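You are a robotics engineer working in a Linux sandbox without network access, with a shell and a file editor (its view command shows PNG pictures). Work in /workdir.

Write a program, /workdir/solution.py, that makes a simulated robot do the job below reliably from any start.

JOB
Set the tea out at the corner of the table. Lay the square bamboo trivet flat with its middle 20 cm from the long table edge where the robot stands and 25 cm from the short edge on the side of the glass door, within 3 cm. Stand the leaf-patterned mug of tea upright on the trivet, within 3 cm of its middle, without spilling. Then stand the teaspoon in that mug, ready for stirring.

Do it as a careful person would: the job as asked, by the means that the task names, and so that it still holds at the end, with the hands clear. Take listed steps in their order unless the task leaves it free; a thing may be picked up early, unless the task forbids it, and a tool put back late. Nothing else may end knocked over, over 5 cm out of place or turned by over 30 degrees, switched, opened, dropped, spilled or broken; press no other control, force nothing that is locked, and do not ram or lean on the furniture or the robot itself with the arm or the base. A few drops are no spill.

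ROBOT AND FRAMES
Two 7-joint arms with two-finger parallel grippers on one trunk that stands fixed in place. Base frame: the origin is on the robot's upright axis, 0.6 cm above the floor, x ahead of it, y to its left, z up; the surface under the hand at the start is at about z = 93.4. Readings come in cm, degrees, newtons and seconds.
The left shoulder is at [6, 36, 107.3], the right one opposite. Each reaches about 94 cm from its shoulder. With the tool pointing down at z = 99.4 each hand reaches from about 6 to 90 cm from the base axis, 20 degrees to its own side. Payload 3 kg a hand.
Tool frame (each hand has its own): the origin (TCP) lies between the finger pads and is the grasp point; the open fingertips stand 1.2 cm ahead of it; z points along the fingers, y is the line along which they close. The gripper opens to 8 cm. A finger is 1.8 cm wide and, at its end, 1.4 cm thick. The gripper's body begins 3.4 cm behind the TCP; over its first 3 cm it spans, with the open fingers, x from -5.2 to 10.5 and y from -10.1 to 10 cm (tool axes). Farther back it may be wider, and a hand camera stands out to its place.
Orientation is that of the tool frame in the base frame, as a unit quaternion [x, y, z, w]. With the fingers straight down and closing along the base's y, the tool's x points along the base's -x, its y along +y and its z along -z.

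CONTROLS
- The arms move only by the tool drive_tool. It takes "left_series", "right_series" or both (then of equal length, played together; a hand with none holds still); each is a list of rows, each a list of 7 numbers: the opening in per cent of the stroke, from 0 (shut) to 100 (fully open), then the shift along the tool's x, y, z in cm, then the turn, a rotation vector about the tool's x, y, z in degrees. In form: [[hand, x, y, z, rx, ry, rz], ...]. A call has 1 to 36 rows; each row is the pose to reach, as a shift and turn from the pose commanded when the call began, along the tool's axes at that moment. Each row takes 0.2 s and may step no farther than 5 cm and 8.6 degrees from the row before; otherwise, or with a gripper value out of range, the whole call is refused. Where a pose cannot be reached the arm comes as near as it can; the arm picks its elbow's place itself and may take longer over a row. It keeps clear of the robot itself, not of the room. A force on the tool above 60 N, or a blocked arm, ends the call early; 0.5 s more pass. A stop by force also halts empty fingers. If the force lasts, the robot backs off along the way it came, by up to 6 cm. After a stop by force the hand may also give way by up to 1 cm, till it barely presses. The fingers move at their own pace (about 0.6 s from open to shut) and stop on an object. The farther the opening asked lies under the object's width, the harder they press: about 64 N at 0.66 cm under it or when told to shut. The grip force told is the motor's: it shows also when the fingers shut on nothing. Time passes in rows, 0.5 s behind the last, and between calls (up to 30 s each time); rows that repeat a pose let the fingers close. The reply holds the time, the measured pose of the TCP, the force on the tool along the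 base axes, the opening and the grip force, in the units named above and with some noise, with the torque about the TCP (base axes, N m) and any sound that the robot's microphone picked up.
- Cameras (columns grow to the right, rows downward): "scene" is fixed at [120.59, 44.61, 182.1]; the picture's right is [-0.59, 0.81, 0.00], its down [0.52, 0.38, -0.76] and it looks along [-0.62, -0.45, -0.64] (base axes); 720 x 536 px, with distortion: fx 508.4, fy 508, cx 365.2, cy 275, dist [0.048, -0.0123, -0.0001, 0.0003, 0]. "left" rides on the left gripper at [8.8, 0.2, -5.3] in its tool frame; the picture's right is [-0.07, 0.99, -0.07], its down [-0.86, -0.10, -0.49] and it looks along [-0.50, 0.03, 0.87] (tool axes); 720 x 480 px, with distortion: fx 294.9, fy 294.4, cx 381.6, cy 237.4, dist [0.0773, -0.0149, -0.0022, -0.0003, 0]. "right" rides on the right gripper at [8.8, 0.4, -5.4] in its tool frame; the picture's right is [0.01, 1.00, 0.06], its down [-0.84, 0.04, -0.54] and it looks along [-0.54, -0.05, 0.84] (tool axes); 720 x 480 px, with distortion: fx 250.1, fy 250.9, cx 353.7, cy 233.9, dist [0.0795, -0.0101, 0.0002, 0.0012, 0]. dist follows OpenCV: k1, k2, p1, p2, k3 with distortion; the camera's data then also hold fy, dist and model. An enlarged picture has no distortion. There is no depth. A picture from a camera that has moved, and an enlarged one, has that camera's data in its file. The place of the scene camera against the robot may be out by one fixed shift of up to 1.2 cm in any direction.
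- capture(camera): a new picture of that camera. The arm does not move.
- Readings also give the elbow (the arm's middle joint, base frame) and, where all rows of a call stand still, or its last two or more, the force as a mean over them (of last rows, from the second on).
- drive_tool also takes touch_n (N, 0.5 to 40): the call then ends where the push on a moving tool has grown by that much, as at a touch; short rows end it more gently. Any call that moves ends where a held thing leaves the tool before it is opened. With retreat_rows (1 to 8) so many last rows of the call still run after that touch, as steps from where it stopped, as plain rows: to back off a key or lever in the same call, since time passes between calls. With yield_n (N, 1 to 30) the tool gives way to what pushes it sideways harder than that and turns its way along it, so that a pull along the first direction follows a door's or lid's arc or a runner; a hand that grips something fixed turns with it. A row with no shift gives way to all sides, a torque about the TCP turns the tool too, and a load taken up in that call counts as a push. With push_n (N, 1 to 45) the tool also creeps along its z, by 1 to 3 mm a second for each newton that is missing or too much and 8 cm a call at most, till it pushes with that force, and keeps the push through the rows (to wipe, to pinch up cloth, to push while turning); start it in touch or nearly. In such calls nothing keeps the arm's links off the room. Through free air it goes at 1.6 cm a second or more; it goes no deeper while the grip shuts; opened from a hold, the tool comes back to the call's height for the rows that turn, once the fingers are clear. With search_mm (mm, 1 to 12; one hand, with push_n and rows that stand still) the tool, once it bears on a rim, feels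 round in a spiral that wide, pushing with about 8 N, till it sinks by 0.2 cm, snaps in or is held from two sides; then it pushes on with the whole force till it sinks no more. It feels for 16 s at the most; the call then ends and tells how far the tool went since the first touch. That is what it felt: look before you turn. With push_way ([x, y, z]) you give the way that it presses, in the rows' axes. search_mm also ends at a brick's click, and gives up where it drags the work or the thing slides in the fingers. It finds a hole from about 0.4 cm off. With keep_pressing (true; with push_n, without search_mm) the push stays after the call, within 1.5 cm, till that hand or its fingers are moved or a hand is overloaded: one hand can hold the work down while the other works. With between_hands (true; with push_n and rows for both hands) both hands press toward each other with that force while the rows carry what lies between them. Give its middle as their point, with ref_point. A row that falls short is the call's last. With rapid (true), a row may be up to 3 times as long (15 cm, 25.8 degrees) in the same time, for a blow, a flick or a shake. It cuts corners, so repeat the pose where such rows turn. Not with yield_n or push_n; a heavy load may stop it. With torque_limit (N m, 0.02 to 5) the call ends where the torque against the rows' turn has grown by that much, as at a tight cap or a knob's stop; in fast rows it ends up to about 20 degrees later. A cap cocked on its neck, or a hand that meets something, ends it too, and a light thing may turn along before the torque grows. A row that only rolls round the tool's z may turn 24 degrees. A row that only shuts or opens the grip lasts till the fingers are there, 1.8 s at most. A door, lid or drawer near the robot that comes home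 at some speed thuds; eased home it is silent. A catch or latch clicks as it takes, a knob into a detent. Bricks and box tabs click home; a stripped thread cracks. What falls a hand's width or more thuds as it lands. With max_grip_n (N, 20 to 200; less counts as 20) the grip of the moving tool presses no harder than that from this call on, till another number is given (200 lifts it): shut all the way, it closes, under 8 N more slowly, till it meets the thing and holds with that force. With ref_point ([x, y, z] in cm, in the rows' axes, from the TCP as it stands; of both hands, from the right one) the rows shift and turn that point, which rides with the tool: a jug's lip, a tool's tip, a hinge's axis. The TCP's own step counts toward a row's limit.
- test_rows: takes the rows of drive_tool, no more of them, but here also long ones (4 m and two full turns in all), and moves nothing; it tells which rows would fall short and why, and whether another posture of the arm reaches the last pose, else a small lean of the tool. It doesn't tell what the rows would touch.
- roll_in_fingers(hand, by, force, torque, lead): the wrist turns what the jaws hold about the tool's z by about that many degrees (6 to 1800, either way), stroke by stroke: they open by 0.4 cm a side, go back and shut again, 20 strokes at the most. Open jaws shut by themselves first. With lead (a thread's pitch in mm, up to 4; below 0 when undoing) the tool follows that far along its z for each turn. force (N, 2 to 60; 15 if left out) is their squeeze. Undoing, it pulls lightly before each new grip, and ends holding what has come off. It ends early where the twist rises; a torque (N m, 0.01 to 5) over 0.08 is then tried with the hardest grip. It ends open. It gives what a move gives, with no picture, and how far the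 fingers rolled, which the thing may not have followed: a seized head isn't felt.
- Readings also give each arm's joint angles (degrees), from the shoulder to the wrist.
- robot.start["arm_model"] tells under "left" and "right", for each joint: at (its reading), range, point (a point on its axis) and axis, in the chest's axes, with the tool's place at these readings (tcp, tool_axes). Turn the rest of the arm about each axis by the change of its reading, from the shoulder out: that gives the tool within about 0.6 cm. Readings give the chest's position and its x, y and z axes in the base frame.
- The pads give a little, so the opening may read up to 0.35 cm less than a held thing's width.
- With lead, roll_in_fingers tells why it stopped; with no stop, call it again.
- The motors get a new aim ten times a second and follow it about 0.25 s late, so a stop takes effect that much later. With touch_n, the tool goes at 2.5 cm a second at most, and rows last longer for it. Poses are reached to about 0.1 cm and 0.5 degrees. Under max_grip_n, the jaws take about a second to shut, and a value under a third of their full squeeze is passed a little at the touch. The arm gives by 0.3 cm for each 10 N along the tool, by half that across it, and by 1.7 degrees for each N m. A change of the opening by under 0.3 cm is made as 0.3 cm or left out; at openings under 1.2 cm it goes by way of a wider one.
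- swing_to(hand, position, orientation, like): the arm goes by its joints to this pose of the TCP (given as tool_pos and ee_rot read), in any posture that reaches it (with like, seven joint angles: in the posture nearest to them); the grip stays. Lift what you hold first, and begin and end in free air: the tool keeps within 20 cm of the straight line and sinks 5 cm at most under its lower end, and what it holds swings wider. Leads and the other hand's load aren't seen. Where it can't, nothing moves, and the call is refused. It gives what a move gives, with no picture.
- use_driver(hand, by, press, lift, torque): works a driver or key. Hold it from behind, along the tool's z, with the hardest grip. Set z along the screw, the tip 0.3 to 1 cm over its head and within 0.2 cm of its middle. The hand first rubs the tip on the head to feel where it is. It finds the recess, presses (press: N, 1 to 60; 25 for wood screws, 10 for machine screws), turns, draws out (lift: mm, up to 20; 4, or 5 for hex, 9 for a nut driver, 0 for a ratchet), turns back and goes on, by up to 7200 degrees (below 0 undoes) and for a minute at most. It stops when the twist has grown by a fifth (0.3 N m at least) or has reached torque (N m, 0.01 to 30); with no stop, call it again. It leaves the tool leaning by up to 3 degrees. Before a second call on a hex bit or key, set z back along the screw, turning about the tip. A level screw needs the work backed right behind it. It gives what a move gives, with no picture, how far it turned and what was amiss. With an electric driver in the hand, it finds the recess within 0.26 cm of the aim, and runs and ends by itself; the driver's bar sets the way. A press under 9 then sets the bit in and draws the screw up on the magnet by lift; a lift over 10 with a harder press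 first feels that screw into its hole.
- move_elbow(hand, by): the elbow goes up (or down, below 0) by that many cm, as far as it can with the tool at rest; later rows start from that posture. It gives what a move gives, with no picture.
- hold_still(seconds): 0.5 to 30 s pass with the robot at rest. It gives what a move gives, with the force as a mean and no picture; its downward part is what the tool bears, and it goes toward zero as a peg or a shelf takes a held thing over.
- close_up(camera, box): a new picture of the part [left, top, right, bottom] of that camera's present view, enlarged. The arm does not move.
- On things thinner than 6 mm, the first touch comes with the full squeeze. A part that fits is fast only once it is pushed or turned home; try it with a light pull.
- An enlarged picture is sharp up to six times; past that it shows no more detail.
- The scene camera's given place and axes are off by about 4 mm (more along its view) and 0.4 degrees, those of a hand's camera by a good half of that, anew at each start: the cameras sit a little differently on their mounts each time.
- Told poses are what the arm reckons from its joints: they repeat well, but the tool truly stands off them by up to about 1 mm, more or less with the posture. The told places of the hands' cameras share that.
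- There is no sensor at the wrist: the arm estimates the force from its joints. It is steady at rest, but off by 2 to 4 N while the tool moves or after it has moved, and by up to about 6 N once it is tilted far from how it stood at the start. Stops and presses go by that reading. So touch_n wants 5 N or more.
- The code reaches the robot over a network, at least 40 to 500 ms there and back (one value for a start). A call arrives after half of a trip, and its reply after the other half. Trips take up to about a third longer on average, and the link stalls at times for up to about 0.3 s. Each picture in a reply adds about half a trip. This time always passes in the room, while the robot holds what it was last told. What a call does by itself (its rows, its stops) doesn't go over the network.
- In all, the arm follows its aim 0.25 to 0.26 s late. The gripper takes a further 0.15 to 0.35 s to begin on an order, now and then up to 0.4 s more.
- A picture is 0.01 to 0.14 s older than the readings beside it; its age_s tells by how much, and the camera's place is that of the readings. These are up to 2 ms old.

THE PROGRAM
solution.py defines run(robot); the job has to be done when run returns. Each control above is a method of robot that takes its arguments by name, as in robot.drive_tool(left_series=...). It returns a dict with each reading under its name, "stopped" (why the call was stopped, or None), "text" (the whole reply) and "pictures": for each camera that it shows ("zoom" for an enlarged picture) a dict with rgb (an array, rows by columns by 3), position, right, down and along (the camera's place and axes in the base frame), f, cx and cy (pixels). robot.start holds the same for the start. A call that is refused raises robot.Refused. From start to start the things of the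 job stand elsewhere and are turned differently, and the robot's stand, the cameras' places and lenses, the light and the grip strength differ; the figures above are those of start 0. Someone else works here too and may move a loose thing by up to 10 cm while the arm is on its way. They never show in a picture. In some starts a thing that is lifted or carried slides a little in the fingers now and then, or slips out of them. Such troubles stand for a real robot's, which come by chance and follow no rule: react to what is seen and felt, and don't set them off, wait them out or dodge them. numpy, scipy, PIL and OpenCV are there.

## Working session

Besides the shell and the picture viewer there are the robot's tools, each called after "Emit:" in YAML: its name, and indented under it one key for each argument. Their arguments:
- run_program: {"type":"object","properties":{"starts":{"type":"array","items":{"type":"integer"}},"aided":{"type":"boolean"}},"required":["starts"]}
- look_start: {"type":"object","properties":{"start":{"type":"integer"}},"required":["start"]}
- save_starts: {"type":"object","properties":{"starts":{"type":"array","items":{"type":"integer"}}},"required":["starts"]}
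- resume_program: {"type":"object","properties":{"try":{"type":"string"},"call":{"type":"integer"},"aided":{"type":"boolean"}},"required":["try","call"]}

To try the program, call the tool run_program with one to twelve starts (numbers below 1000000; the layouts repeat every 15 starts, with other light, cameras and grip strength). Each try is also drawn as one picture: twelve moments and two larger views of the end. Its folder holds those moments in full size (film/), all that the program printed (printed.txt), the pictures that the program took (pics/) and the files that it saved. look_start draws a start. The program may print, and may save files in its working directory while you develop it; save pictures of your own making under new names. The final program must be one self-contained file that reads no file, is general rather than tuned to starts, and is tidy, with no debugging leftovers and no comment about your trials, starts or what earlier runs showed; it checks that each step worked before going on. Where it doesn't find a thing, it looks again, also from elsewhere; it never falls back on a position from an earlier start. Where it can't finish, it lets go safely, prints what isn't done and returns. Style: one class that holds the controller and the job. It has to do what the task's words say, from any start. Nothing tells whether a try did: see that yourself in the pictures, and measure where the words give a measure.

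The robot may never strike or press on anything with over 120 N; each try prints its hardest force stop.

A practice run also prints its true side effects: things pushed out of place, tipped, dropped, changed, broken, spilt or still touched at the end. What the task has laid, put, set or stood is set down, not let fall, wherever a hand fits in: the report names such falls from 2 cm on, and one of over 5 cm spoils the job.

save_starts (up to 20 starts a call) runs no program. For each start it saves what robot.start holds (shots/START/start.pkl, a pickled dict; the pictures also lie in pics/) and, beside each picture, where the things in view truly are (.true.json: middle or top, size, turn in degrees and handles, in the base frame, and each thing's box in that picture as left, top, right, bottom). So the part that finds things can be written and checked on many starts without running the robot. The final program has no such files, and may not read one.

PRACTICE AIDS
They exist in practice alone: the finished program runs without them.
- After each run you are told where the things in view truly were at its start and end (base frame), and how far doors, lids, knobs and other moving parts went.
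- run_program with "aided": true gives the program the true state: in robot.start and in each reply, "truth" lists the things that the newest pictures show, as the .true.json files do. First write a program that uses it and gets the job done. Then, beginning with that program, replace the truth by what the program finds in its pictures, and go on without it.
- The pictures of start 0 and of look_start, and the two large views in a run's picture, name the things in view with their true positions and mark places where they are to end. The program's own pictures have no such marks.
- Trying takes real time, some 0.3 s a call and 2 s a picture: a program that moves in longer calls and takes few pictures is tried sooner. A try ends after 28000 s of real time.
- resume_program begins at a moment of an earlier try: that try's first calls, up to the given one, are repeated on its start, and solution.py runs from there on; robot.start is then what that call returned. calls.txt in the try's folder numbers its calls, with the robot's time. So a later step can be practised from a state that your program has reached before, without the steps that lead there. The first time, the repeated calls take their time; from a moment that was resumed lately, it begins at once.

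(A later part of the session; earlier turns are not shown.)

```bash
                if any(find_standing_spoon(picture, self.mug) > 0.45 for picture in self.close_views("mug")):
                    return
                self.stand_mug()
        raise RuntimeError("the spoon did not get into the mug")

    # The whole job

    def check_places(self):
        self.inspect("trivet")
        if distance(self.trivet, self.goal()) > 3 or distance(self.mug, self.trivet) > 3:
            raise RuntimeError("the trivet or the mug has left its place")

    def withdraw(self):
        """Set down whatever is still held and take the hands away."""
        for hand in sorted(HANDS, key=lambda hand: self.aim[hand][2]):
            if self.holds(hand):
                self.feel(hand, raised(self.aim[hand], self.table - self.aim[hand][2]))
                self.let_go(hand)
            self.opening[hand] = STROKE
            self.park(hand)

    def attempt(self, steps):
        """Do steps in their order; if one fails, say what is left undone."""
        for number, step in enumerate(steps.values()):
            try:
                step()
            except (RuntimeError, self.robot.Refused) as trouble:
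                print(f"Not done: {', '.join(list(steps)[number:])} ({trouble}).")
                return

    def run(self):
        self.attempt({"finding the things": self.survey,
                      "laying the trivet": self.lay_trivet,
                      "standing the mug on it": self.stand_mug,
                      "standing the spoon in the mug": self.stand_spoon,
                      "confirming that all is in place": self.check_places})
        self.attempt({"taking the hands away": self.withdraw})


def run(robot):
    TeaSetter(robot).run()
EOF
python3 - <<'EOF'
s=open('/workdir/dev/logwrap.py').read()
s=s.replace("'find_held_spoon','find_held_mug','spoon_evidence','drift'","'find_held_spoon','find_sag','find_standing_spoon'")
s=s.replace("'survey','feel','check_'","'survey','feel','check_','bear_','lined_'")
s=s.replace("for k in('corner','trivet','mug','spoon')}","for k in('corner','trivet','mug','spoon','clutter')}")
s=s.replace("""                if 'out of reach' in r['text']""","""                _ARM.append((s.n,h,r[h+'_tool_pos'],r[h+'_ee_rot'],r[h+'_elbow'],r[h+'_joint angles'],j.table,np.copy(j.mug)))
                if 'out of reach' in r['text']""")
s=s.replace("_PICS=[];","_PICS=[]; _ARM=[];").replace("_pk.dump(_PICS,open('pics.pkl','wb'))","_pk.dump(_PICS,open('pics.pkl','wb')); _pk.dump(_ARM,open('arm.pkl','wb'))")
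s=s.replace("not in('run','picture')","not in('run','picture','attempt')")
open('/workdir/dev/logwrap.py','w').write(s)
EOF
cat > dev/plansim.py <<'EOF'
import sys,pickle,time,glob,traceback,collections
for f in sorted(glob.glob('/workdir/src/[a-d]_*.py')): exec(compile(open(f).read(),f,'exec'))
import os
np.set_printoptions(precision=1,suppress=True,linewidth=200)
if not os.path.exists('/workdir/dev/layouts.pkl'):
    import ds
    L=[]
    for s in range(15):
        V,t=ds.load(s); j=TeaSetter.__new__(TeaSetter); j.table=t['z']; j.corner=np.r_[t['goal']-turned([20,25],t['a']),t['a']]
        j.trivet=np.r_[t['trivet'],t['tyaw']]; j.mug=np.r_[t['mug'],t['z'],1,t['handle']]; j.spoon=np.r_[t['spoon'],t['syaw']]
        j.clutter=find_clutter([j.without(V[k],'trivet','mug','spoon') for k in V if k.startswith(('far','near'))],j.table,(55,0),j.on_table)
        L.append({**j.__dict__,'napkin':t['napkin']})
    pickle.dump(L,open('/workdir/dev/layouts.pkl','wb'))
L=pickle.load(open('/workdir/dev/layouts.pkl','rb'))
class Sim(TeaSetter):
    def __init__(s,l): s.__dict__.update({k:np.copy(v) if isinstance(v,np.ndarray) else v for k,v in l.items()}); s.ev=[]
    def can_follow(s,h,p): return all(in_reach(h,q,-1) for q in subdivide(list(p),3,10))
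    def inspect(s,thing):
        h,sp=CLOSE_VIEW[thing]
        if all(view_pose(k,at_height(getattr(s,thing),s.table+h),sp,s.table+20) is None for k in HANDS): raise RuntimeError('no view '+thing)
    def slide_trivet(s,route,force):
        h,p=s.plan_slide(route); s.trivet[:2]=p[-1,:2]
        nap=subdivide([*s.napkin[:,:2],s.napkin[0,:2]],0.5); g=clearance(p[:,:2],nap,s.trivet[2])-7.9
        s.ev.append('T%s%d/%d%s%s'%(h[0],len(p),len(route),'p%d'%p[0,4] if p[0,4] else '','!nap%.1f'%g.min() if g.min()<min(0.5,g[0]-.1) else ''))
    def plan_carry(s,route):
        r=super().plan_carry(route)
        if r: s.mug[:2]=route[-1]; s.mug[4]+=r[2]; s.mug[2]=s.table+0.8*(s.off_trivet(route[-1])<1); s.ev.append('M%s%dp%d'%(r[0][0],len(route),r[1][2]))
        return r
    def travel(s,*a): return False
    def shift_spoon(s,lane):
        h,hold,sp,drop=s.plan_shift(lane); s.ev.append('S%s%s'%(h[0],str(hold).replace(' ',''))); s.spoon=sp+np.random.randn(3)*[.3,.3,2]
    def stand_spoon(s):
        for _ in range(4):
            p=s.plan_dip()
            if p: s.ev.append('D%s%d'%(p[0][0],p[1])); return
            s.shift_spoon(s.trivet[None,:2])
        raise RuntimeError('spoon loop')
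def free(j,thing):
    nap=subdivide([*j.napkin[:,:2],j.napkin[0,:2],j.napkin[2,:2]],0.5)
    P={'trivet':np.r_[trivet_outline(j.trivet[2]),circle(7.9)]+j.trivet[:2],'mug':mug_surface(j.mug)[:,:2],'spoon':spoon_outline(j.spoon)}
    o=np.concatenate([nap]+[v for k,v in P.items() if k!=thing])
    return clearance(P[thing],o).min()>1.5 and j.inland(P[thing]).min()>0 and (thing=='trivet' or j.off_trivet(P[thing]).min()>1)
def shake(j,thing,rng):
    v=getattr(j,thing); o=v[:2].copy()
    for _ in range(50):
        v[:2]=o+rng.uniform(4,10)*direction(rng.uniform(0,360))
        if free(j,thing) and min(distance(v,SHOULDER[h]) for h in HANDS)<88: j.ev.append('%s>%s'%(thing,v[:3])); return
    v[:2]=o
if __name__=='__main__':
  for k in range(int(sys.argv[1]),int(sys.argv[2])):
    rng=np.random.default_rng(k); np.random.seed(k); j=Sim(L[k%15]); w=[None,'trivet','mug','spoon'][0 if k<15 else 1+(k//15)%3]; t0=time.time(); bad=False
    try:
        if w=='trivet' or (w and rng.random()<.3): shake(j,w,rng); w=None
        j.lay_trivet()
        if w=='mug': shake(j,w,rng)
        j.stand_mug()
        if w=='spoon': shake(j,w,rng)
        j.stand_spoon()
    except RuntimeError as e: j.ev.append('FAIL '+str(e)); bad=True
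    if k<15 or bad or len(j.ev)>7 or '!' in ''.join(j.ev): print(k,k%15,'%.0fs'%(time.time()-t0),' '.join(j.ev),flush=True)
EOF
cd dev; python3 plansim.py 0 15
```

```text
0 0 1s Tl67/68p25 Mr58p-40 Sl(-2.0,0,0) Dl0
1 1 1s Tl28/28 Mr40p0 Sl(-2.0,180,25) Dl-45
2 2 1s Tl9/53 Tl45/45p25 Sl(-2.0,0,0) Mr54p-30 Dl-45
3 3 1s Tl49/49 Mr25p0 Sl(0.0,180,35) Dl-45
4 4 1s Tl23/23 Sr(-2.0,0,0) Mr39p-10 Dl105
5 5 1s Sr(-2.0,0,0) Tr58/58 Mr41p0 Dr0
6 6 0s Tl53/53 Mr28p0 Dr60
7 7 1s Sr(-2.0,0,0) Tl74/76p25 Tl3/3 Mr24p0 Dr0
8 8 2s Sr(-2.0,0,0) Tr62/62 Mr62p0 Sr(-2.0,0,0) Dr0
9 9 1s Sr(-2.0,0,0) Tl68/71 Tr4/4 Mr49p-20 Dr0
10 10 1s Sr(-2.0,0,0) Tl77/78 Mr46p0 Dr0
11 11 1s Mr12p0 Tr46/46 Mr25p0 Sr(-2.0,0,0) Dl-45
12 12 0s Tl82/82 Ml55p-20 Dr15
13 13 1s Tr60/60 Mr19p0 Sr(-2.0,0,-14) Dr-15
14 14 0s Tl75/75 Mr34p0 Dr-45
```

```bash
cd /workdir && wc -l src/*.py && cat src/a_geom.py src/b_vision.py
```

```text
  160 src/a_geom.py
  318 src/b_vision.py
  134 src/c_plan.py
  608 src/d_job.py
 1220 total
"""Set the tea out: trivet to the table's corner, mug on the trivet, spoon in the mug.

Lengths are in cm and angles in degrees, in the robot's base frame. A pose of a tool is
[x, y, z, heading, pitch, roll]: the heading is the bearing of the tool's x axis (the camera's
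side), and a positive pitch swings the fingers from straight down toward that heading.
"""
from itertools import islice, product, takewhile

import cv2
import numpy as np
from scipy import ndimage, optimize, sparse
from scipy.sparse.csgraph import dijkstra
from scipy.spatial import cKDTree
from scipy.spatial.transform import Rotation

HANDS = ("left", "right")
FROM_LONG_EDGE, FROM_SHORT_EDGE = 20.0, 25.0
ROUGH_TABLE_HEIGHT = 93.4

# Shapes of the things. The spoon's outline is (place along it, half width), handle first.
TRIVET_SIDE, TRIVET_RADIUS, TRIVET_INLAY, TRIVET_HEIGHT = 15.8, 10.7, 5.0, 0.8
MUG_RADIUS, MUG_WALL, MUG_HEIGHT, MUG_FLOOR, TEA_DEPTH = 4.0, 0.35, 10.0, 0.6, 2.4
MUG_HANDLE = np.array([(4.4, 8.25), (4.8, 8.5), (5.2, 8.6), (5.7, 8.55), (6.15, 8.35), (6.5, 8.0),
                       (6.75, 7.5), (6.85, 6.5), (6.6, 5.3), (6.2, 4.5), (5.65, 3.7), (4.6, 2.4)])
SPOON_OUTLINE = np.array([(-7.0, 0.15), (-6.6, 0.45), (-5.0, 0.5), (-2.0, 0.33), (1.0, 0.2),
                          (2.0, 0.25), (2.5, 0.8), (3.2, 1.3), (4.2, 1.45), (5.4, 1.25),
                          (6.4, 0.8), (7.0, 0.2)])
SPOON_HALF, SPOON_HEIGHT = 7.0, 1.4

# The gripper in its tool frame, as boxes of (x, y, z) ranges: palm, sensor, camera, wrist.
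STROKE, FINGERTIP = 8.0, 1.2
GRIPPER_BOXES = np.array([[(-2.0, 2.0), (-10.2, 10.2), (-10.0, -3.4)],
                          [(-2.2, 3.4), (-10.2, 10.2), (-10.0, -5.8)],
                          [(-5.2, -2.0), (-2.0, 2.0), (-10.0, -3.4)],
                          [(6.5, 11.3), (-2.0, 2.0), (-9.0, -3.2)],
                          [(-7.5, 7.5), (-7.5, 7.5), (-32.0, -9.0)]])

# The arms: shoulders, sizes of the links, and the heading, against the way that the arm
# points, at which the last joint is in the middle of its range.
SHOULDER = {"left": np.array([6.0, 36.0, 107.3]), "right": np.array([6.0, -36.0, 107.3])}
UPPER_ARM, FOREARM, ARM_RADIUS, WRIST_OFFSET, TOOL_LENGTH = 32.7, 39.3, 7.0, 8.8, 20.7
MIDDLE_HEADING = {"left": 135.0, "right": 225.0}
CAMERA_MOUNT = np.array([8.8, 0.0, -5.3])

# Poses of the left hand, mirrored for the right: out of the way, and for looking over the table.
PARKED = (36, 48, 128, 180, 10, 0)
OVERVIEWS = [[(56, 25, 131, 180, -3, 0), (40, 28, 137, 180, 20, 0)],
             [(60, 42, 129, 180, -8, 0), (38, 46, 138, 180, 22, 0)],
             [(62, 16, 127, 180, -5, 0), (42, 16, 134, 180, 25, 0)]]

ROW_TIME = 0.2
TRAVEL_HEIGHT = 20.0
TOUCH_FORCE = 7.0
RIM_DEPTH = 1.9  # the fingertips stay above the tea
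CARRY_HEIGHT = 0.5  # a mug that slips must not fall far enough to splash
SPOON_GRIP, SPOON_GRIP_PITCH, SPOON_STEEPNESS = -4.9, 35.0, 73.0
END_HOLD = (SPOON_GRIP, 0, SPOON_GRIP_PITCH)
WORK_MIDDLE, WORK_RADIUS = (55, 0), 65
SURE = {"trivet": 0.6, "mug": 0.6, "spoon": 0.45}  # least scores of a sighting
CLOSE_VIEW = {"trivet": (TRIVET_HEIGHT, 32), "mug": (MUG_HEIGHT, 22), "spoon": (0, 27)}  # height, distance


def direction(angle):
    """Level unit vector of a bearing."""
    return np.stack([np.cos(np.radians(angle)), np.sin(np.radians(angle))], -1)


def bearing(vector):
    return np.degrees(np.arctan2(vector[1], vector[0]))


def wrap(angle, about=0.0):
    return (angle - about + 180) % 360 - 180 + about


def distance(a, b):
    """Level distance between points."""
    return np.linalg.norm(np.asarray(a)[..., :2] - np.asarray(b)[..., :2], axis=-1)


def turned(points, angle):
    """Level points turned about the origin."""
    return np.asarray(points) @ np.array([direction(angle), direction(angle + 90)])


def at_height(points, z):
    """Level points raised to a height."""
    points = np.asarray(points, float)[..., :2]
    return np.concatenate([points, np.broadcast_to(z, points.shape[:-1])[..., None]], -1)


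def circle(radius, count=48):
    return radius * direction(np.arange(count) * 360 / count)


def attitude(pose):
    return Rotation.from_euler("ZYX", [pose[3], -pose[4], 180 + pose[5]], degrees=True)


def unit(vectors):
    return vectors / np.maximum(np.linalg.norm(vectors, axis=-1, keepdims=True), 1e-9)


def level_grid(middle, half, cell):
    """Points of a level grid; x grows with the rows and y with the columns."""
    steps = np.arange(-round(half / cell), round(half / cell) + 1) * cell
    return np.stack(np.meshgrid(middle[0] + steps, middle[1] + steps, indexing="ij"), -1)


def project(picture, points):
    """Pixels of points; those behind or far beside the camera land outside the picture."""
    axes = np.array([picture["right"], picture["down"], picture["along"]])
    local = (points - picture["position"]) @ axes.T
    x, y = (local[..., i] / np.maximum(local[..., 2], 1e-2) for i in (0, 1))
    k1, k2, p1, p2, k3 = picture.get("dist", np.zeros(5))
    r2 = np.minimum(x * x + y * y, 4.0)
    gain = 1 + r2 * (k1 + r2 * (k2 + r2 * k3))
    near = r2 < 4.0
    u = x * gain + near * (2 * p1 * x * y + p2 * (r2 + 2 * x * x))
    v = y * gain + near * (2 * p2 * x * y + p1 * (r2 + 2 * y * y))
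    pixels = np.stack([picture["cx"] + picture["f"] * u,
                       picture["cy"] + picture.get("fy", picture["f"]) * v], -1)
    return np.clip(pixels, -9999, 9999).astype(np.float32)


def covered(picture, solids):
    """The picture with the pixels of some convex solids marked as not to be used."""
    usable = picture["usable"].copy()
    for corners in solids:
        if ((corners - picture["position"]) @ picture["along"]).max() > 0:
            cv2.fillConvexPoly(usable, cv2.convexHull(project(picture, corners).astype(np.int32)), 0)
    return {**picture, "usable": usable}


def sample(picture, points):
    """Log colours of the picture at a 2-D array of points, and where these can be used."""
    pixels = project(picture, points)
    colours = cv2.remap(picture["log"], pixels, None, cv2.INTER_LINEAR, borderMode=cv2.BORDER_REPLICATE)
    return colours, cv2.remap(picture["usable"], pixels, None, cv2.INTER_NEAREST) > 0


def prepared(picture, pose=None, gap=STROKE):
    """The picture with log colours added and, for a hand's camera, its gripper covered."""
    rgb = np.asarray(picture["rgb"], np.float32)
    picture = {**picture, "log": np.log(rgb + 10), "usable": np.ones(rgb.shape[:2], np.uint8)}
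    if pose is None:
        return picture
    boxes = [[(-2.2, 2.2), (-10.2, 10.2), (-6.0, -3.2)]]
    for side in (-1, 1):
        boxes.append([(-1.25, 1.25), side * (gap / 2 + np.array([-0.3, 1.8])), (-1.1, 1.45)])
        boxes.append([(-1.35, 1.35), side * (gap / 2 + np.array([-0.2, 3.0])), (-4.0, -0.7)])
    corners = [np.stack(np.meshgrid(*box), -1).reshape(-1, 3) for box in boxes]
    return covered(picture, [attitude(pose).apply(box) + pose[:3] for box in corners])


def warmth(colours):
    """How far log colours lean toward orange."""
    return colours[..., 0] - colours[..., 2]


def slopes(field, usable, blur, softness):
    """Gradients of a field, their length levelled off toward 1 above the softness."""
    rises = np.array(np.gradient(cv2.GaussianBlur(field, (0, 0), blur)))
    usable = ndimage.binary_erosion(usable, iterations=int(blur) + 1, border_value=1)
    return (rises * usable / np.sqrt((rises ** 2).sum(0) + softness ** 2)).astype(np.float32)


def stencil(outline, half, cell):
    """A filled outline on a level grid about the origin."""
    middle = round(half / cell)
    image = np.zeros((8 * middle + 4, 8 * middle + 4), np.uint8)
    corners = (outline[:, ::-1] / cell + middle) * 4 + 1.5
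    cv2.fillPoly(image, [np.round(corners * 16).astype(np.int32)], 255, shift=4)
    return cv2.resize(image, None, fx=0.25, fy=0.25, interpolation=cv2.INTER_AREA) / np.float32(255)


def correlate(field, kernel):
    return cv2.filter2D(field, -1, kernel.astype(np.float32), borderType=cv2.BORDER_CONSTANT)


def edge_match(rises, usable, shape):
    """At each place, how well the gradients agree with those of a shape's visible part (1 at best)."""
    kernels = np.array(np.gradient(shape))
    kernels /= np.hypot(*kernels).sum()
    visible = correlate(usable.astype(np.float32), np.hypot(*kernels))
    return (correlate(rises[0], kernels[0]) + correlate(rises[1], kernels[1])) / (0.25 + 0.75 * visible).clip(0.55)


def peak(scores, grid):
    index = np.unravel_index(np.argmax(scores), scores.shape)
    return float(scores[index]), grid[index]


def refine(score, start, steps):
    """Climb to the nearest maximum of a score; gives its value and place."""
    start = np.asarray(start, float)
    simplex = np.vstack([start, start + np.diag(steps)])
    best = optimize.minimize(lambda v: -score(v), start, method="Nelder-Mead",
                             options={"initial_simplex": simplex, "xatol": 0.01, "fatol": 1e-3})
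    return -best.fun, best.x


def fit_border(along, across):
    """The line across = offset + slope * along that most border points lie on, and their count."""
    best = np.zeros(len(along), bool)
    for slope in np.tan(np.radians(np.arange(-30, 30, 0.5))):
        offsets = across - slope * along
        near = np.abs(offsets[:, None] - offsets[None, ::4]) < 0.5
        if near.size and near.sum(0).max() > best.sum():
            best = near[:, near.sum(0).argmax()]
    return (np.polyfit(along[best], across[best], 1) if best.sum() > 2 else None), best.sum()


def find_corner(picture, height, inside):
    """The table's near right corner and the bearing of its short edge, or None."""
    cell = 0.25
    grid = level_grid(inside, 60, cell)
    colours, usable = sample(picture, at_height(grid, height))
    smooth = cv2.GaussianBlur(colours, (0, 0), 1.0)
    rough = np.sqrt(sum(np.gradient(smooth, axis=axis) ** 2 for axis in (0, 1)).mean(-1))
    bright = smooth.mean(-1)
    plain = usable & (rough < 0.025)
    if not plain.any():
        return None
    plain &= bright > np.percentile(bright[plain], 70) - 0.6
    labels, _ = ndimage.label(ndimage.binary_opening(plain, np.ones((7, 7))))
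    top = labels == 1 + np.bincount(labels[distance(grid, inside) < 25], minlength=2)[1:].argmax()
    lines = []
    for axis in (0, 1):
        on_top, seen, places, edges = (np.swapaxes(a, 0, axis) for a in (top, usable, grid, rough))
        lanes = np.arange(on_top.shape[1])
        before = np.maximum(on_top.argmax(0) - np.arange(7)[:, None], 0)
        first = before[edges[before, lanes].argmax(0), lanes]
        border = places[first, lanes][seen[before, lanes].all(0) & (before[-1] > 0)]
        line, count = fit_border(border[:, 1 - axis], border[:, axis])
        if count * cell < 18:
            return None
        lines.append(line)
    (long_slope, long_offset), (short_slope, short_offset) = lines
    angles = np.degrees(np.arctan([-long_slope, short_slope]))
    if np.ptp(angles) > 2.5:
        return None
    corner = np.linalg.solve([[1, -long_slope], [-short_slope, 1]], [long_offset, short_offset])
    return np.array([*corner, angles.mean()])


def trivet_outline(angle):
    rounding = (TRIVET_SIDE / np.sqrt(2) - TRIVET_RADIUS) / (np.sqrt(2) - 1)
    arcs = rounding * direction(np.arange(7.5, 360, 15))
    return turned(arcs + np.sign(arcs) * (TRIVET_SIDE / 2 - rounding), angle)


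def find_trivet(picture, height, near, reach, allowed):
    """Score and [x, y, angle] of the best orange square with a dark round inlay."""
    cell = 0.3
    grid = level_grid(near, reach + 12, cell)
    colours, usable = sample(picture, at_height(grid, height + TRIVET_HEIGHT))
    rises = slopes(warmth(colours), usable, 1.3, 0.04)
    allowed = allowed(grid) & (distance(grid, near) < reach)
    inlay = stencil(circle(TRIVET_INLAY), 12, cell)
    found = []
    for angle in range(0, 90, 5):
        shape = stencil(trivet_outline(angle), 12, cell) - inlay
        score, place = peak(edge_match(rises, usable, shape) * allowed, grid)
        found.append((score, np.array([*place, angle])))
    return max(found, key=lambda item: item[0])


def paleness(colours):
    """Rises from the brown inside of the mug to its rim."""
    return colours[..., 2] - 0.5 * colours[..., 0]


def rim_score(picture, middle, radius):
    """How sharply the brown inside of a mug ends at this rim, or at the tea line under it (1 at best)."""
    spokes = at_height(circle(1.0, 90), 0)
    step = max(0.09, np.linalg.norm(middle - picture["position"]) / picture["f"])
    rings = middle + (radius + step * np.array([-1.5, -0.5, 0.5, 1.5]))[:, None, None] * spokes
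    colours, usable = sample(picture, np.r_[rings, rings - [0, 0, TEA_DEPTH]])
    at_rim, at_tea = np.array([-0.5, -0.5, 0.5, 0.5]) @ paleness(colours).reshape(2, 4, -1)
    far_side = ((rings[1] - picture["position"]) * spokes).sum(-1) > 0
    rises = np.array([at_rim, at_rim + at_tea * far_side])
    seen = usable[:4].all(0)
    return (seen * rises / np.hypot(rises, 0.12)).sum(1).max() / max(seen.sum(), 0.6 * len(seen))


def ring_match(picture, points, radius, cell):
    """At each place of a level grid, how much of a ring about it is paler outside than inside."""
    colours, usable = sample(picture, points)
    rises = slopes(paleness(colours), usable, 0.8, 0.04)
    spokes = circle(1.0, 40).astype(np.float32)
    return sum(np.roll(np.maximum(np.tensordot(spoke, rises, 1), -0.4),
                       np.round(-spoke * radius / cell).astype(int), (0, 1)) for spoke in spokes) / len(spokes)


def find_mug(picture, height, near, reach, allowed):
    """Score and [x, y, scale] of the best rim of a mug that stands at this height."""
    cell = 0.2
    grid = level_grid(near, reach + 5, cell)
    allowed = allowed(grid) & (distance(grid, near) < reach)

    def score(v):
        scale = 1 + v[2] / MUG_HEIGHT
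        middle = np.array([v[0], v[1], height + MUG_HEIGHT * scale])
        return rim_score(picture, middle, (MUG_RADIUS - MUG_WALL) * scale) - 0.15 * v[2] ** 2

    found = []
    for depth in (0, TEA_DEPTH):
        points = at_height(grid, height + MUG_HEIGHT - depth)
        scores = ring_match(picture, points, MUG_RADIUS - MUG_WALL - cell / 2, cell) * allowed
        for _ in range(2):
            place = peak(scores, grid)[1]
            scores[distance(grid, place) < 0.7] = 0
            value, (x, y, growth) = refine(score, [*place, 0], [0.15, 0.15, -0.2])
            found.append((value, np.array([x, y, 1 + growth / MUG_HEIGHT])))
    return max(found, key=lambda item: item[0])


def standing_out(colours, usable, cell):
    """How much each cell differs from the surface around it in the way that steel does (0 to 1)."""
    levels = np.clip((colours - 2.3) * 77, 0, 255).astype(np.uint8)
    change = (levels - cv2.medianBlur(levels, 2 * round(3 / cell) + 1).astype(np.float32)) / 77
    yellow = np.clip((cv2.GaussianBlur(warmth(change), (0, 0), 0.2 / cell) - 0.1) / 0.15, 0, 1)
    smooth = cv2.GaussianBlur(colours, (0, 0), 0.07 / cell)
    edges = sum(np.gradient(smooth, axis=axis) ** 2 for axis in (0, 1)) * (0.25 / cell) ** 2
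    power = (change ** 2 + edges).mean(-1)
    return (power / (power + 0.2 ** 2) * (1 - yellow) * usable).astype(np.float32)


def spoon_probes():
    """Points on and around a spoon and, for its handle and its bowl, their weights."""
    along = np.arange(-6.8, 6.9, 0.2)
    width = np.interp(along, *SPOON_OUTLINE.T)
    inner = np.concatenate([np.c_[along, width * share] for share in (-0.8, -0.4, 0, 0.4, 0.8)])
    outer = [np.c_[along, side * (width + gap)] for side in (-1, 1) for gap in (0.35, 0.7, 1.1)]
    outer += [[(side * end, across)] for side in (-1, 1) for end in np.arange(7.2, 8.5, 0.15)
              for across in np.arange(-0.3, 0.35, 0.1)]
    points = np.concatenate([inner, *outer])
    on_spoon = np.arange(len(points)) < len(inner)
    parts = (points[:, 0] < -2.5, np.abs(points[:, 0]) <= 2.5, points[:, 0] > 2.5)
    return points, np.array([(part & on_spoon) / (part & on_spoon).sum()
                             - (part & ~on_spoon) / (part & ~on_spoon).sum() for part in parts])


def find_spoon(picture, height, near, reach, allowed):
    """Score and [x, y, bearing of the bowl] of the best spoon that lies at this height."""
    cell = 0.2
    grid = level_grid(near, reach + 9, cell)
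    colours, usable = sample(picture, at_height(grid, height + SPOON_HEIGHT / 2))
    field = standing_out(colours, usable, cell)
    points, weights = spoon_probes()
    coarse, places = cv2.GaussianBlur(field, (0, 0), 1.0)[::2, ::2].copy(), grid[::2, ::2]
    allowed = allowed(places) & (distance(places, near) < reach)
    guesses = []
    for angle in range(0, 360, 6):
        cells = tuple((np.round(turned(points, angle) / (2 * cell)).astype(int) + 22).T)
        scores = allowed.astype(np.float32)
        for part in weights:
            kernel = np.zeros((45, 45))
            np.add.at(kernel, cells, part)
            scores *= np.maximum(correlate(coarse, kernel), 0)
        value, place = peak(scores, places)
        guesses.append((value, *place, angle))
    guess = max(guesses)[1:]
    cell = 0.08
    grid = level_grid(guess, 11, cell)
    field = standing_out(*sample(picture, at_height(grid, height + SPOON_HEIGHT / 2)), cell)

    def score(v):
        cells = (turned(points, v[2]) + v[:2] - grid[0, 0]) / cell
        return np.cbrt(np.maximum(weights @ ndimage.map_coordinates(field, cells.T, order=1), 0).prod())

    return refine(score, guess, [0.2, 0.2, 2.0])


def mug_hull(mug, margin=0.0):
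    """Corner points of the body of a mug [x, y, foot, scale, bearing of the handle]."""
    ring = circle(MUG_RADIUS * mug[3] + margin, 24) + mug[:2]
    return np.concatenate([at_height(ring, mug[2]), at_height(ring, mug[2] + MUG_HEIGHT * mug[3])])


def handle_curve(mug, angle):
    shape = MUG_HANDLE * mug[3]
    return at_height(mug[:2] + shape[:, :1] * direction(angle), mug[2] + shape[:, 1])


def ridges(picture, curves):
    """At each point of some curves, how clearly a thin bar shows there (0 to 1), and whether it is in view."""
    across = 0.8 * unit(np.cross(np.gradient(curves, axis=1), curves - picture["position"]))
    (left, on, right), seen = zip(*(sample(picture, curves + side * across) for side in (-1, 0, 1)))
    ridge = np.sqrt(np.maximum(((on - left) * (on - right)).sum(-1), 0))
    return ridge / (ridge + 0.15), np.all(seen, 0)


def find_handle(pictures, mug):
    """Bearing at which a thin loop stands out from the mug's body."""
    angles = np.arange(-180, 180, 2)
    curves = np.array([handle_curve(mug, angle) for angle in angles])
    evidence = np.zeros(len(angles))
    for picture in pictures:
        ridge, seen = ridges(covered(picture, [mug_hull(mug, 0.3)]), curves)
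        evidence += (seen * (ridge - 0.3)).sum(1)
    return angles[ndimage.gaussian_filter1d(evidence, 1.5, mode="wrap").argmax()]


def find_standing_spoon(picture, mug):
    """Score (0 to 1) of the clearest bar that rises out of the tea and leans over the mug's rim."""
    rises = np.linspace(-1.8, 1.8, 19)
    curves = [at_height(mug[:2] + (MUG_RADIUS * mug[3] - 0.5) * direction(angle)
                        + lean * rises[:, None] * direction(angle + slant), mug[2] + MUG_HEIGHT * mug[3] + rises)
              for angle, slant, lean in product(range(0, 360, 3), (-30, -15, 0, 15, 30), (0.3, 0.45, 0.6, 0.75))]
    ridge, seen = ridges(picture, np.array(curves))
    return np.percentile(ridge * seen, 20, axis=1).max()


def find_sag(before, now, mug, pinch):
    """How far a held mug has sunk at the pinch and at its lowest point, or None if it is not recognised.

    Both pictures are by the camera of the hand that holds it; in the first the mug still stands.
    """
    now = {**before, "log": now["log"]}
    facing = bearing(before["position"][:2] - mug[:2]) + np.arange(-40, 41, 2)
    arc = mug[:2] + MUG_RADIUS * mug[3] * direction(facing)
    wall = np.array([at_height(arc, mug[2] + z * mug[3]) for z in np.arange(0.6, MUG_HEIGHT - 0.4, 0.14)])
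    inward = bearing(mug[:2] - pinch[:2])

    def moved(points, v):
        tilt = Rotation.from_rotvec([*turned(v[1:], inward), 0], degrees=True)
        return (points - pinch) @ tilt.as_matrix().T + pinch - [0, 0, v[0]]

    def pattern(picture, points):
        grey = sample(picture, points)[0].mean(-1)
        return unit((cv2.GaussianBlur(grey, (0, 0), 1.2) - cv2.GaussianBlur(grey, (0, 0), 6.0)).ravel())

    def score(v):
        return pattern(now, moved(wall, v)) @ leaves

    leaves = pattern(before, wall)
    guesses = sorted(product(np.arange(0, 1.9, 0.2), range(0, 15, 2), (-4, 0, 4)), key=score)[-3:]
    likeness, motion = max((refine(score, guess, [0.1, 1.0, 1.0]) for guess in guesses), key=lambda item: item[0])
    return (motion[0], mug[2] - moved(mug_hull(mug), motion)[:, 2].min()) if likeness > 0.5 else None


def borders(picture, points, cell, on_table):
    """Evidence (0 to 2) of a thing's border on the table, and where the picture shows the table.

    Faint borders, such as a napkin's, count where they run straight on for some centimetres.
    """
    colours, usable = sample(picture, points)
    usable = ndimage.binary_erosion(usable & on_table, iterations=4)
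    sharp = cv2.GaussianBlur(colours, (0, 0), 0.3 / cell) - cv2.GaussianBlur(colours, (0, 0), 0.7 / cell)
    sharp = 3 * sharp - 2 * sharp.mean(-1, keepdims=True)
    rises = np.array(np.gradient(sharp, cell, axis=(0, 1))) * usable[..., None]
    strength = np.sqrt((rises ** 2).sum((0, -1)))
    noise = max(np.median(strength[usable]) if usable.any() else 0, 0.015)
    rises = rises / np.hypot(strength, 2 * noise)[..., None]
    evidence = strength / 0.3
    for angle in range(0, 180, 6):
        line = stencil(turned([(-4, -0.1), (4, -0.1), (4, 0.1), (-4, 0.1)], angle), 4.5, cell)
        across = np.tensordot(direction(angle + 90), rises, 1).astype(np.float32)
        straight = np.linalg.norm(correlate(across, line / line.sum()), axis=-1)
        evidence = np.maximum(evidence, straight / 0.45)
    return ndimage.maximum_filter(np.minimum(evidence, 2), 3), usable


def find_clutter(pictures, height, middle, on_table):
    """Level points on the borders of whatever lies on the uncovered parts of the table."""
    cell = 0.25
    grid = level_grid(middle, 65, cell)
    evidence, seen = map(np.array, zip(*(borders(picture, at_height(grid, height), cell, on_table(grid))
                                         for picture in pictures)))
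    agreed = (evidence * seen).sum(0) > np.maximum(seen.sum(0), 1.3)
    labels, count = ndimage.label(agreed, np.ones((3, 3)))
    patches = (grid[labels == label] for label in range(1, count + 1))
    things = [patch[::3] for patch in patches if len(patch) * cell ** 2 > 18]
    return np.concatenate([np.empty((0, 2)), *things])
```

```bash
cd /workdir && cat src/c_plan.py
```

```text
def handle_hull(mug, margin=0.0):
    curve = handle_curve(mug, mug[4])
    return np.concatenate([curve + offset for offset in (0.4 + margin) * np.r_[np.eye(3), -np.eye(3)]])


def mug_surface(mug):
    """Points all over a mug."""
    ring = circle(MUG_RADIUS * mug[3], 24) + mug[:2]
    wall = [at_height(ring, mug[2] + z) for z in np.linspace(0, MUG_HEIGHT * mug[3], 8)]
    return np.concatenate([*wall, handle_hull(mug)])


def spoon_outline(spoon, margin=0.0):
    side = SPOON_OUTLINE * [1 + margin / SPOON_HALF, 1] + [0, margin]
    return turned(np.r_[side, side[::-1] * [1, -1]], spoon[2]) + spoon[:2]


def clearance(points, obstacle, square=None):
    """Level distances of points from an obstacle; with an angle, in the measure of a square so turned."""
    if square is None:
        return cKDTree(obstacle[:, :2]).query(points[..., :2])[0]
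    return cKDTree(turned(obstacle[:, :2], -square)).query(turned(points, -square), p=np.inf)[0]


def tool_pose(hand, place, z, heading, pitch):
    """A pose with its heading taken on the turn that the hand's last joint has."""
    middle = MIDDLE_HEADING[hand] + bearing(place[:2] - SHOULDER[hand][:2])
    return np.array([place[0], place[1], z, wrap(heading, middle), pitch, 0.0])


def other(hand):
    return HANDS[1 - HANDS.index(hand)]


def own_side(hand, pose):
    return np.array(pose, float) * [1, np.sign(SHOULDER[hand][1]), 1, 1, 1, 1]


def raised(pose, by):
    return pose + [0, 0, by, 0, 0, 0]


def wrist_place(hand, pose):
    fingers = attitude(pose).apply([0, 0, 1])
    flange = pose[:3] - TOOL_LENGTH * fingers
    return flange + WRIST_OFFSET * unit(np.cross(fingers, np.cross(SHOULDER[hand] - flange, fingers)))


def in_reach(hand, pose, spare=0.0):
    """Whether the arm is neither stretched, folded up nor twisted to its stop at this pose."""
    arm = wrist_place(hand, pose) - SHOULDER[hand]
    twist = abs(pose[3] - MIDDLE_HEADING[hand] - bearing(arm))
    return 23 + spare < np.linalg.norm(arm) < 70 - spare and twist < 150 - 4 * spare and arm[0] > 6 + spare


def arm_gap(hand, pose, points):
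    """Distance of the gripper's body and of the forearm, with the elbow half raised, from some points."""
    local = attitude(pose).inv().apply(points - pose[:3])[:, None]
    outside = np.maximum(GRIPPER_BOXES[..., 0] - local, local - GRIPPER_BOXES[..., 1])
    wrist = wrist_place(hand, pose)
    span = np.linalg.norm(SHOULDER[hand] - wrist)
    along = np.clip((span ** 2 + FOREARM ** 2 - UPPER_ARM ** 2) / (2 * span * FOREARM), -1, 1)
    forearm = unit(along * unit(SHOULDER[hand] - wrist) + [0, 0, np.sqrt(1 - along ** 2) / 2])
    nearest = wrist + np.clip((points - wrist) @ forearm, 0, FOREARM)[:, None] * forearm
    return min(np.linalg.norm(np.maximum(outside, 0), axis=-1).min(),
               np.linalg.norm(points - nearest, axis=-1).min() - ARM_RADIUS)


def tip_drop(pitch):
    """How far the lowest corner of a fingertip lies under the tool's origin."""
    return np.abs(direction(pitch)) @ [FINGERTIP, 0.9]


def nearest_hands(place):
    return sorted(HANDS, key=lambda hand: distance(place, SHOULDER[hand]))


def view_pose(hand, target, span, lowest):
    """A pose from which the hand's camera sees a point as steeply as the arm allows, or None."""
    sight = CAMERA_MOUNT + span * np.array([-0.34, 0.0, 0.94])
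    for pitch in (20, 30, 10, 40, 0, -10, -20, -30, -40):
        pose = tool_pose(hand, target, target[2], bearing(SHOULDER[hand] - target), pitch)
        pose[:3] -= attitude(pose).apply(sight)
        pose[2] = max(pose[2], lowest)
        if in_reach(hand, pose, 1.0):
            return pose
    return None


def interpolate(marks, path, places):
    return np.stack([np.interp(places, marks, column) for column in np.asarray(path).T], -1)


def subdivide(path, shift, turn=np.inf):
    """A path of points or poses with its steps cut down to these sizes."""
    result = [path[0]]
    for a, b in zip(path, path[1:]):
        steps = max(np.linalg.norm((b - a)[:3]) / shift, np.linalg.norm((b - a)[3:]) / turn)
        result += list(np.linspace(a, b, int(np.ceil(steps)) + 1)[1:])
    return np.array(result)


def timed(path, speed, turn_speed):
    """The poses, row by row, of the calls that follow a path; each call starts and ends gently."""
    steps = np.diff(path, axis=0)
    rows = np.maximum(np.linalg.norm(steps[:, :3], axis=1) / speed,
                      np.linalg.norm(steps[:, 3:], axis=1) / turn_speed) / ROW_TIME
    marks = np.r_[0, np.cumsum(rows + 1e-6)]
    cuts = np.linspace(0, marks[-1], int(marks[-1] / 22) + 2)
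    for begin, end in zip(cuts, cuts[1:]):
        count = np.arange(int(end - begin) + 3) + 1
        pace = np.minimum(np.minimum(count, count[::-1]) / 3, 1)
        yield interpolate(marks, path, begin + (end - begin) * np.cumsum(pace) / pace.sum())


def cheapest_route(start, goal, cost_at):
    """Level points, at most 1 cm apart, of the way with the least summed cost."""
    grid = level_grid((start + goal) / 2, distance(start, goal) / 2 + 25, 1.0)
    cost, size = cost_at(grid).ravel(), len(grid)
    index = np.arange(size * size).reshape(size, size)[2:-2, 2:-2].ravel()
    moves = [(0, 1), (1, 0), (1, 1), (1, -1), (1, 2), (2, 1), (1, -2), (2, -1)]
    ends = [index + i * size + j for i, j in moves]
    weights = [np.hypot(*move) * (cost[index] + cost[end]) for move, end in zip(moves, ends)]
    graph = sparse.csr_matrix((np.ravel(weights), (np.tile(index, len(moves)), np.ravel(ends))),
                              shape=(size * size, size * size))
    first, last = distance(grid, start).argmin(), distance(grid, goal).argmin()
    following = dijkstra(graph, directed=False, indices=last, return_predecessors=True)[1]
    cells = [first]
    while following[cells[-1]] >= 0:
        cells.append(following[cells[-1]])
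    route = np.vstack([start, grid.reshape(-1, 2)[cells[1:-1]], goal]).astype(np.float32)
    return subdivide(cv2.approxPolyDP(route, 0.7, False)[:, 0].astype(float), 1.0)
```

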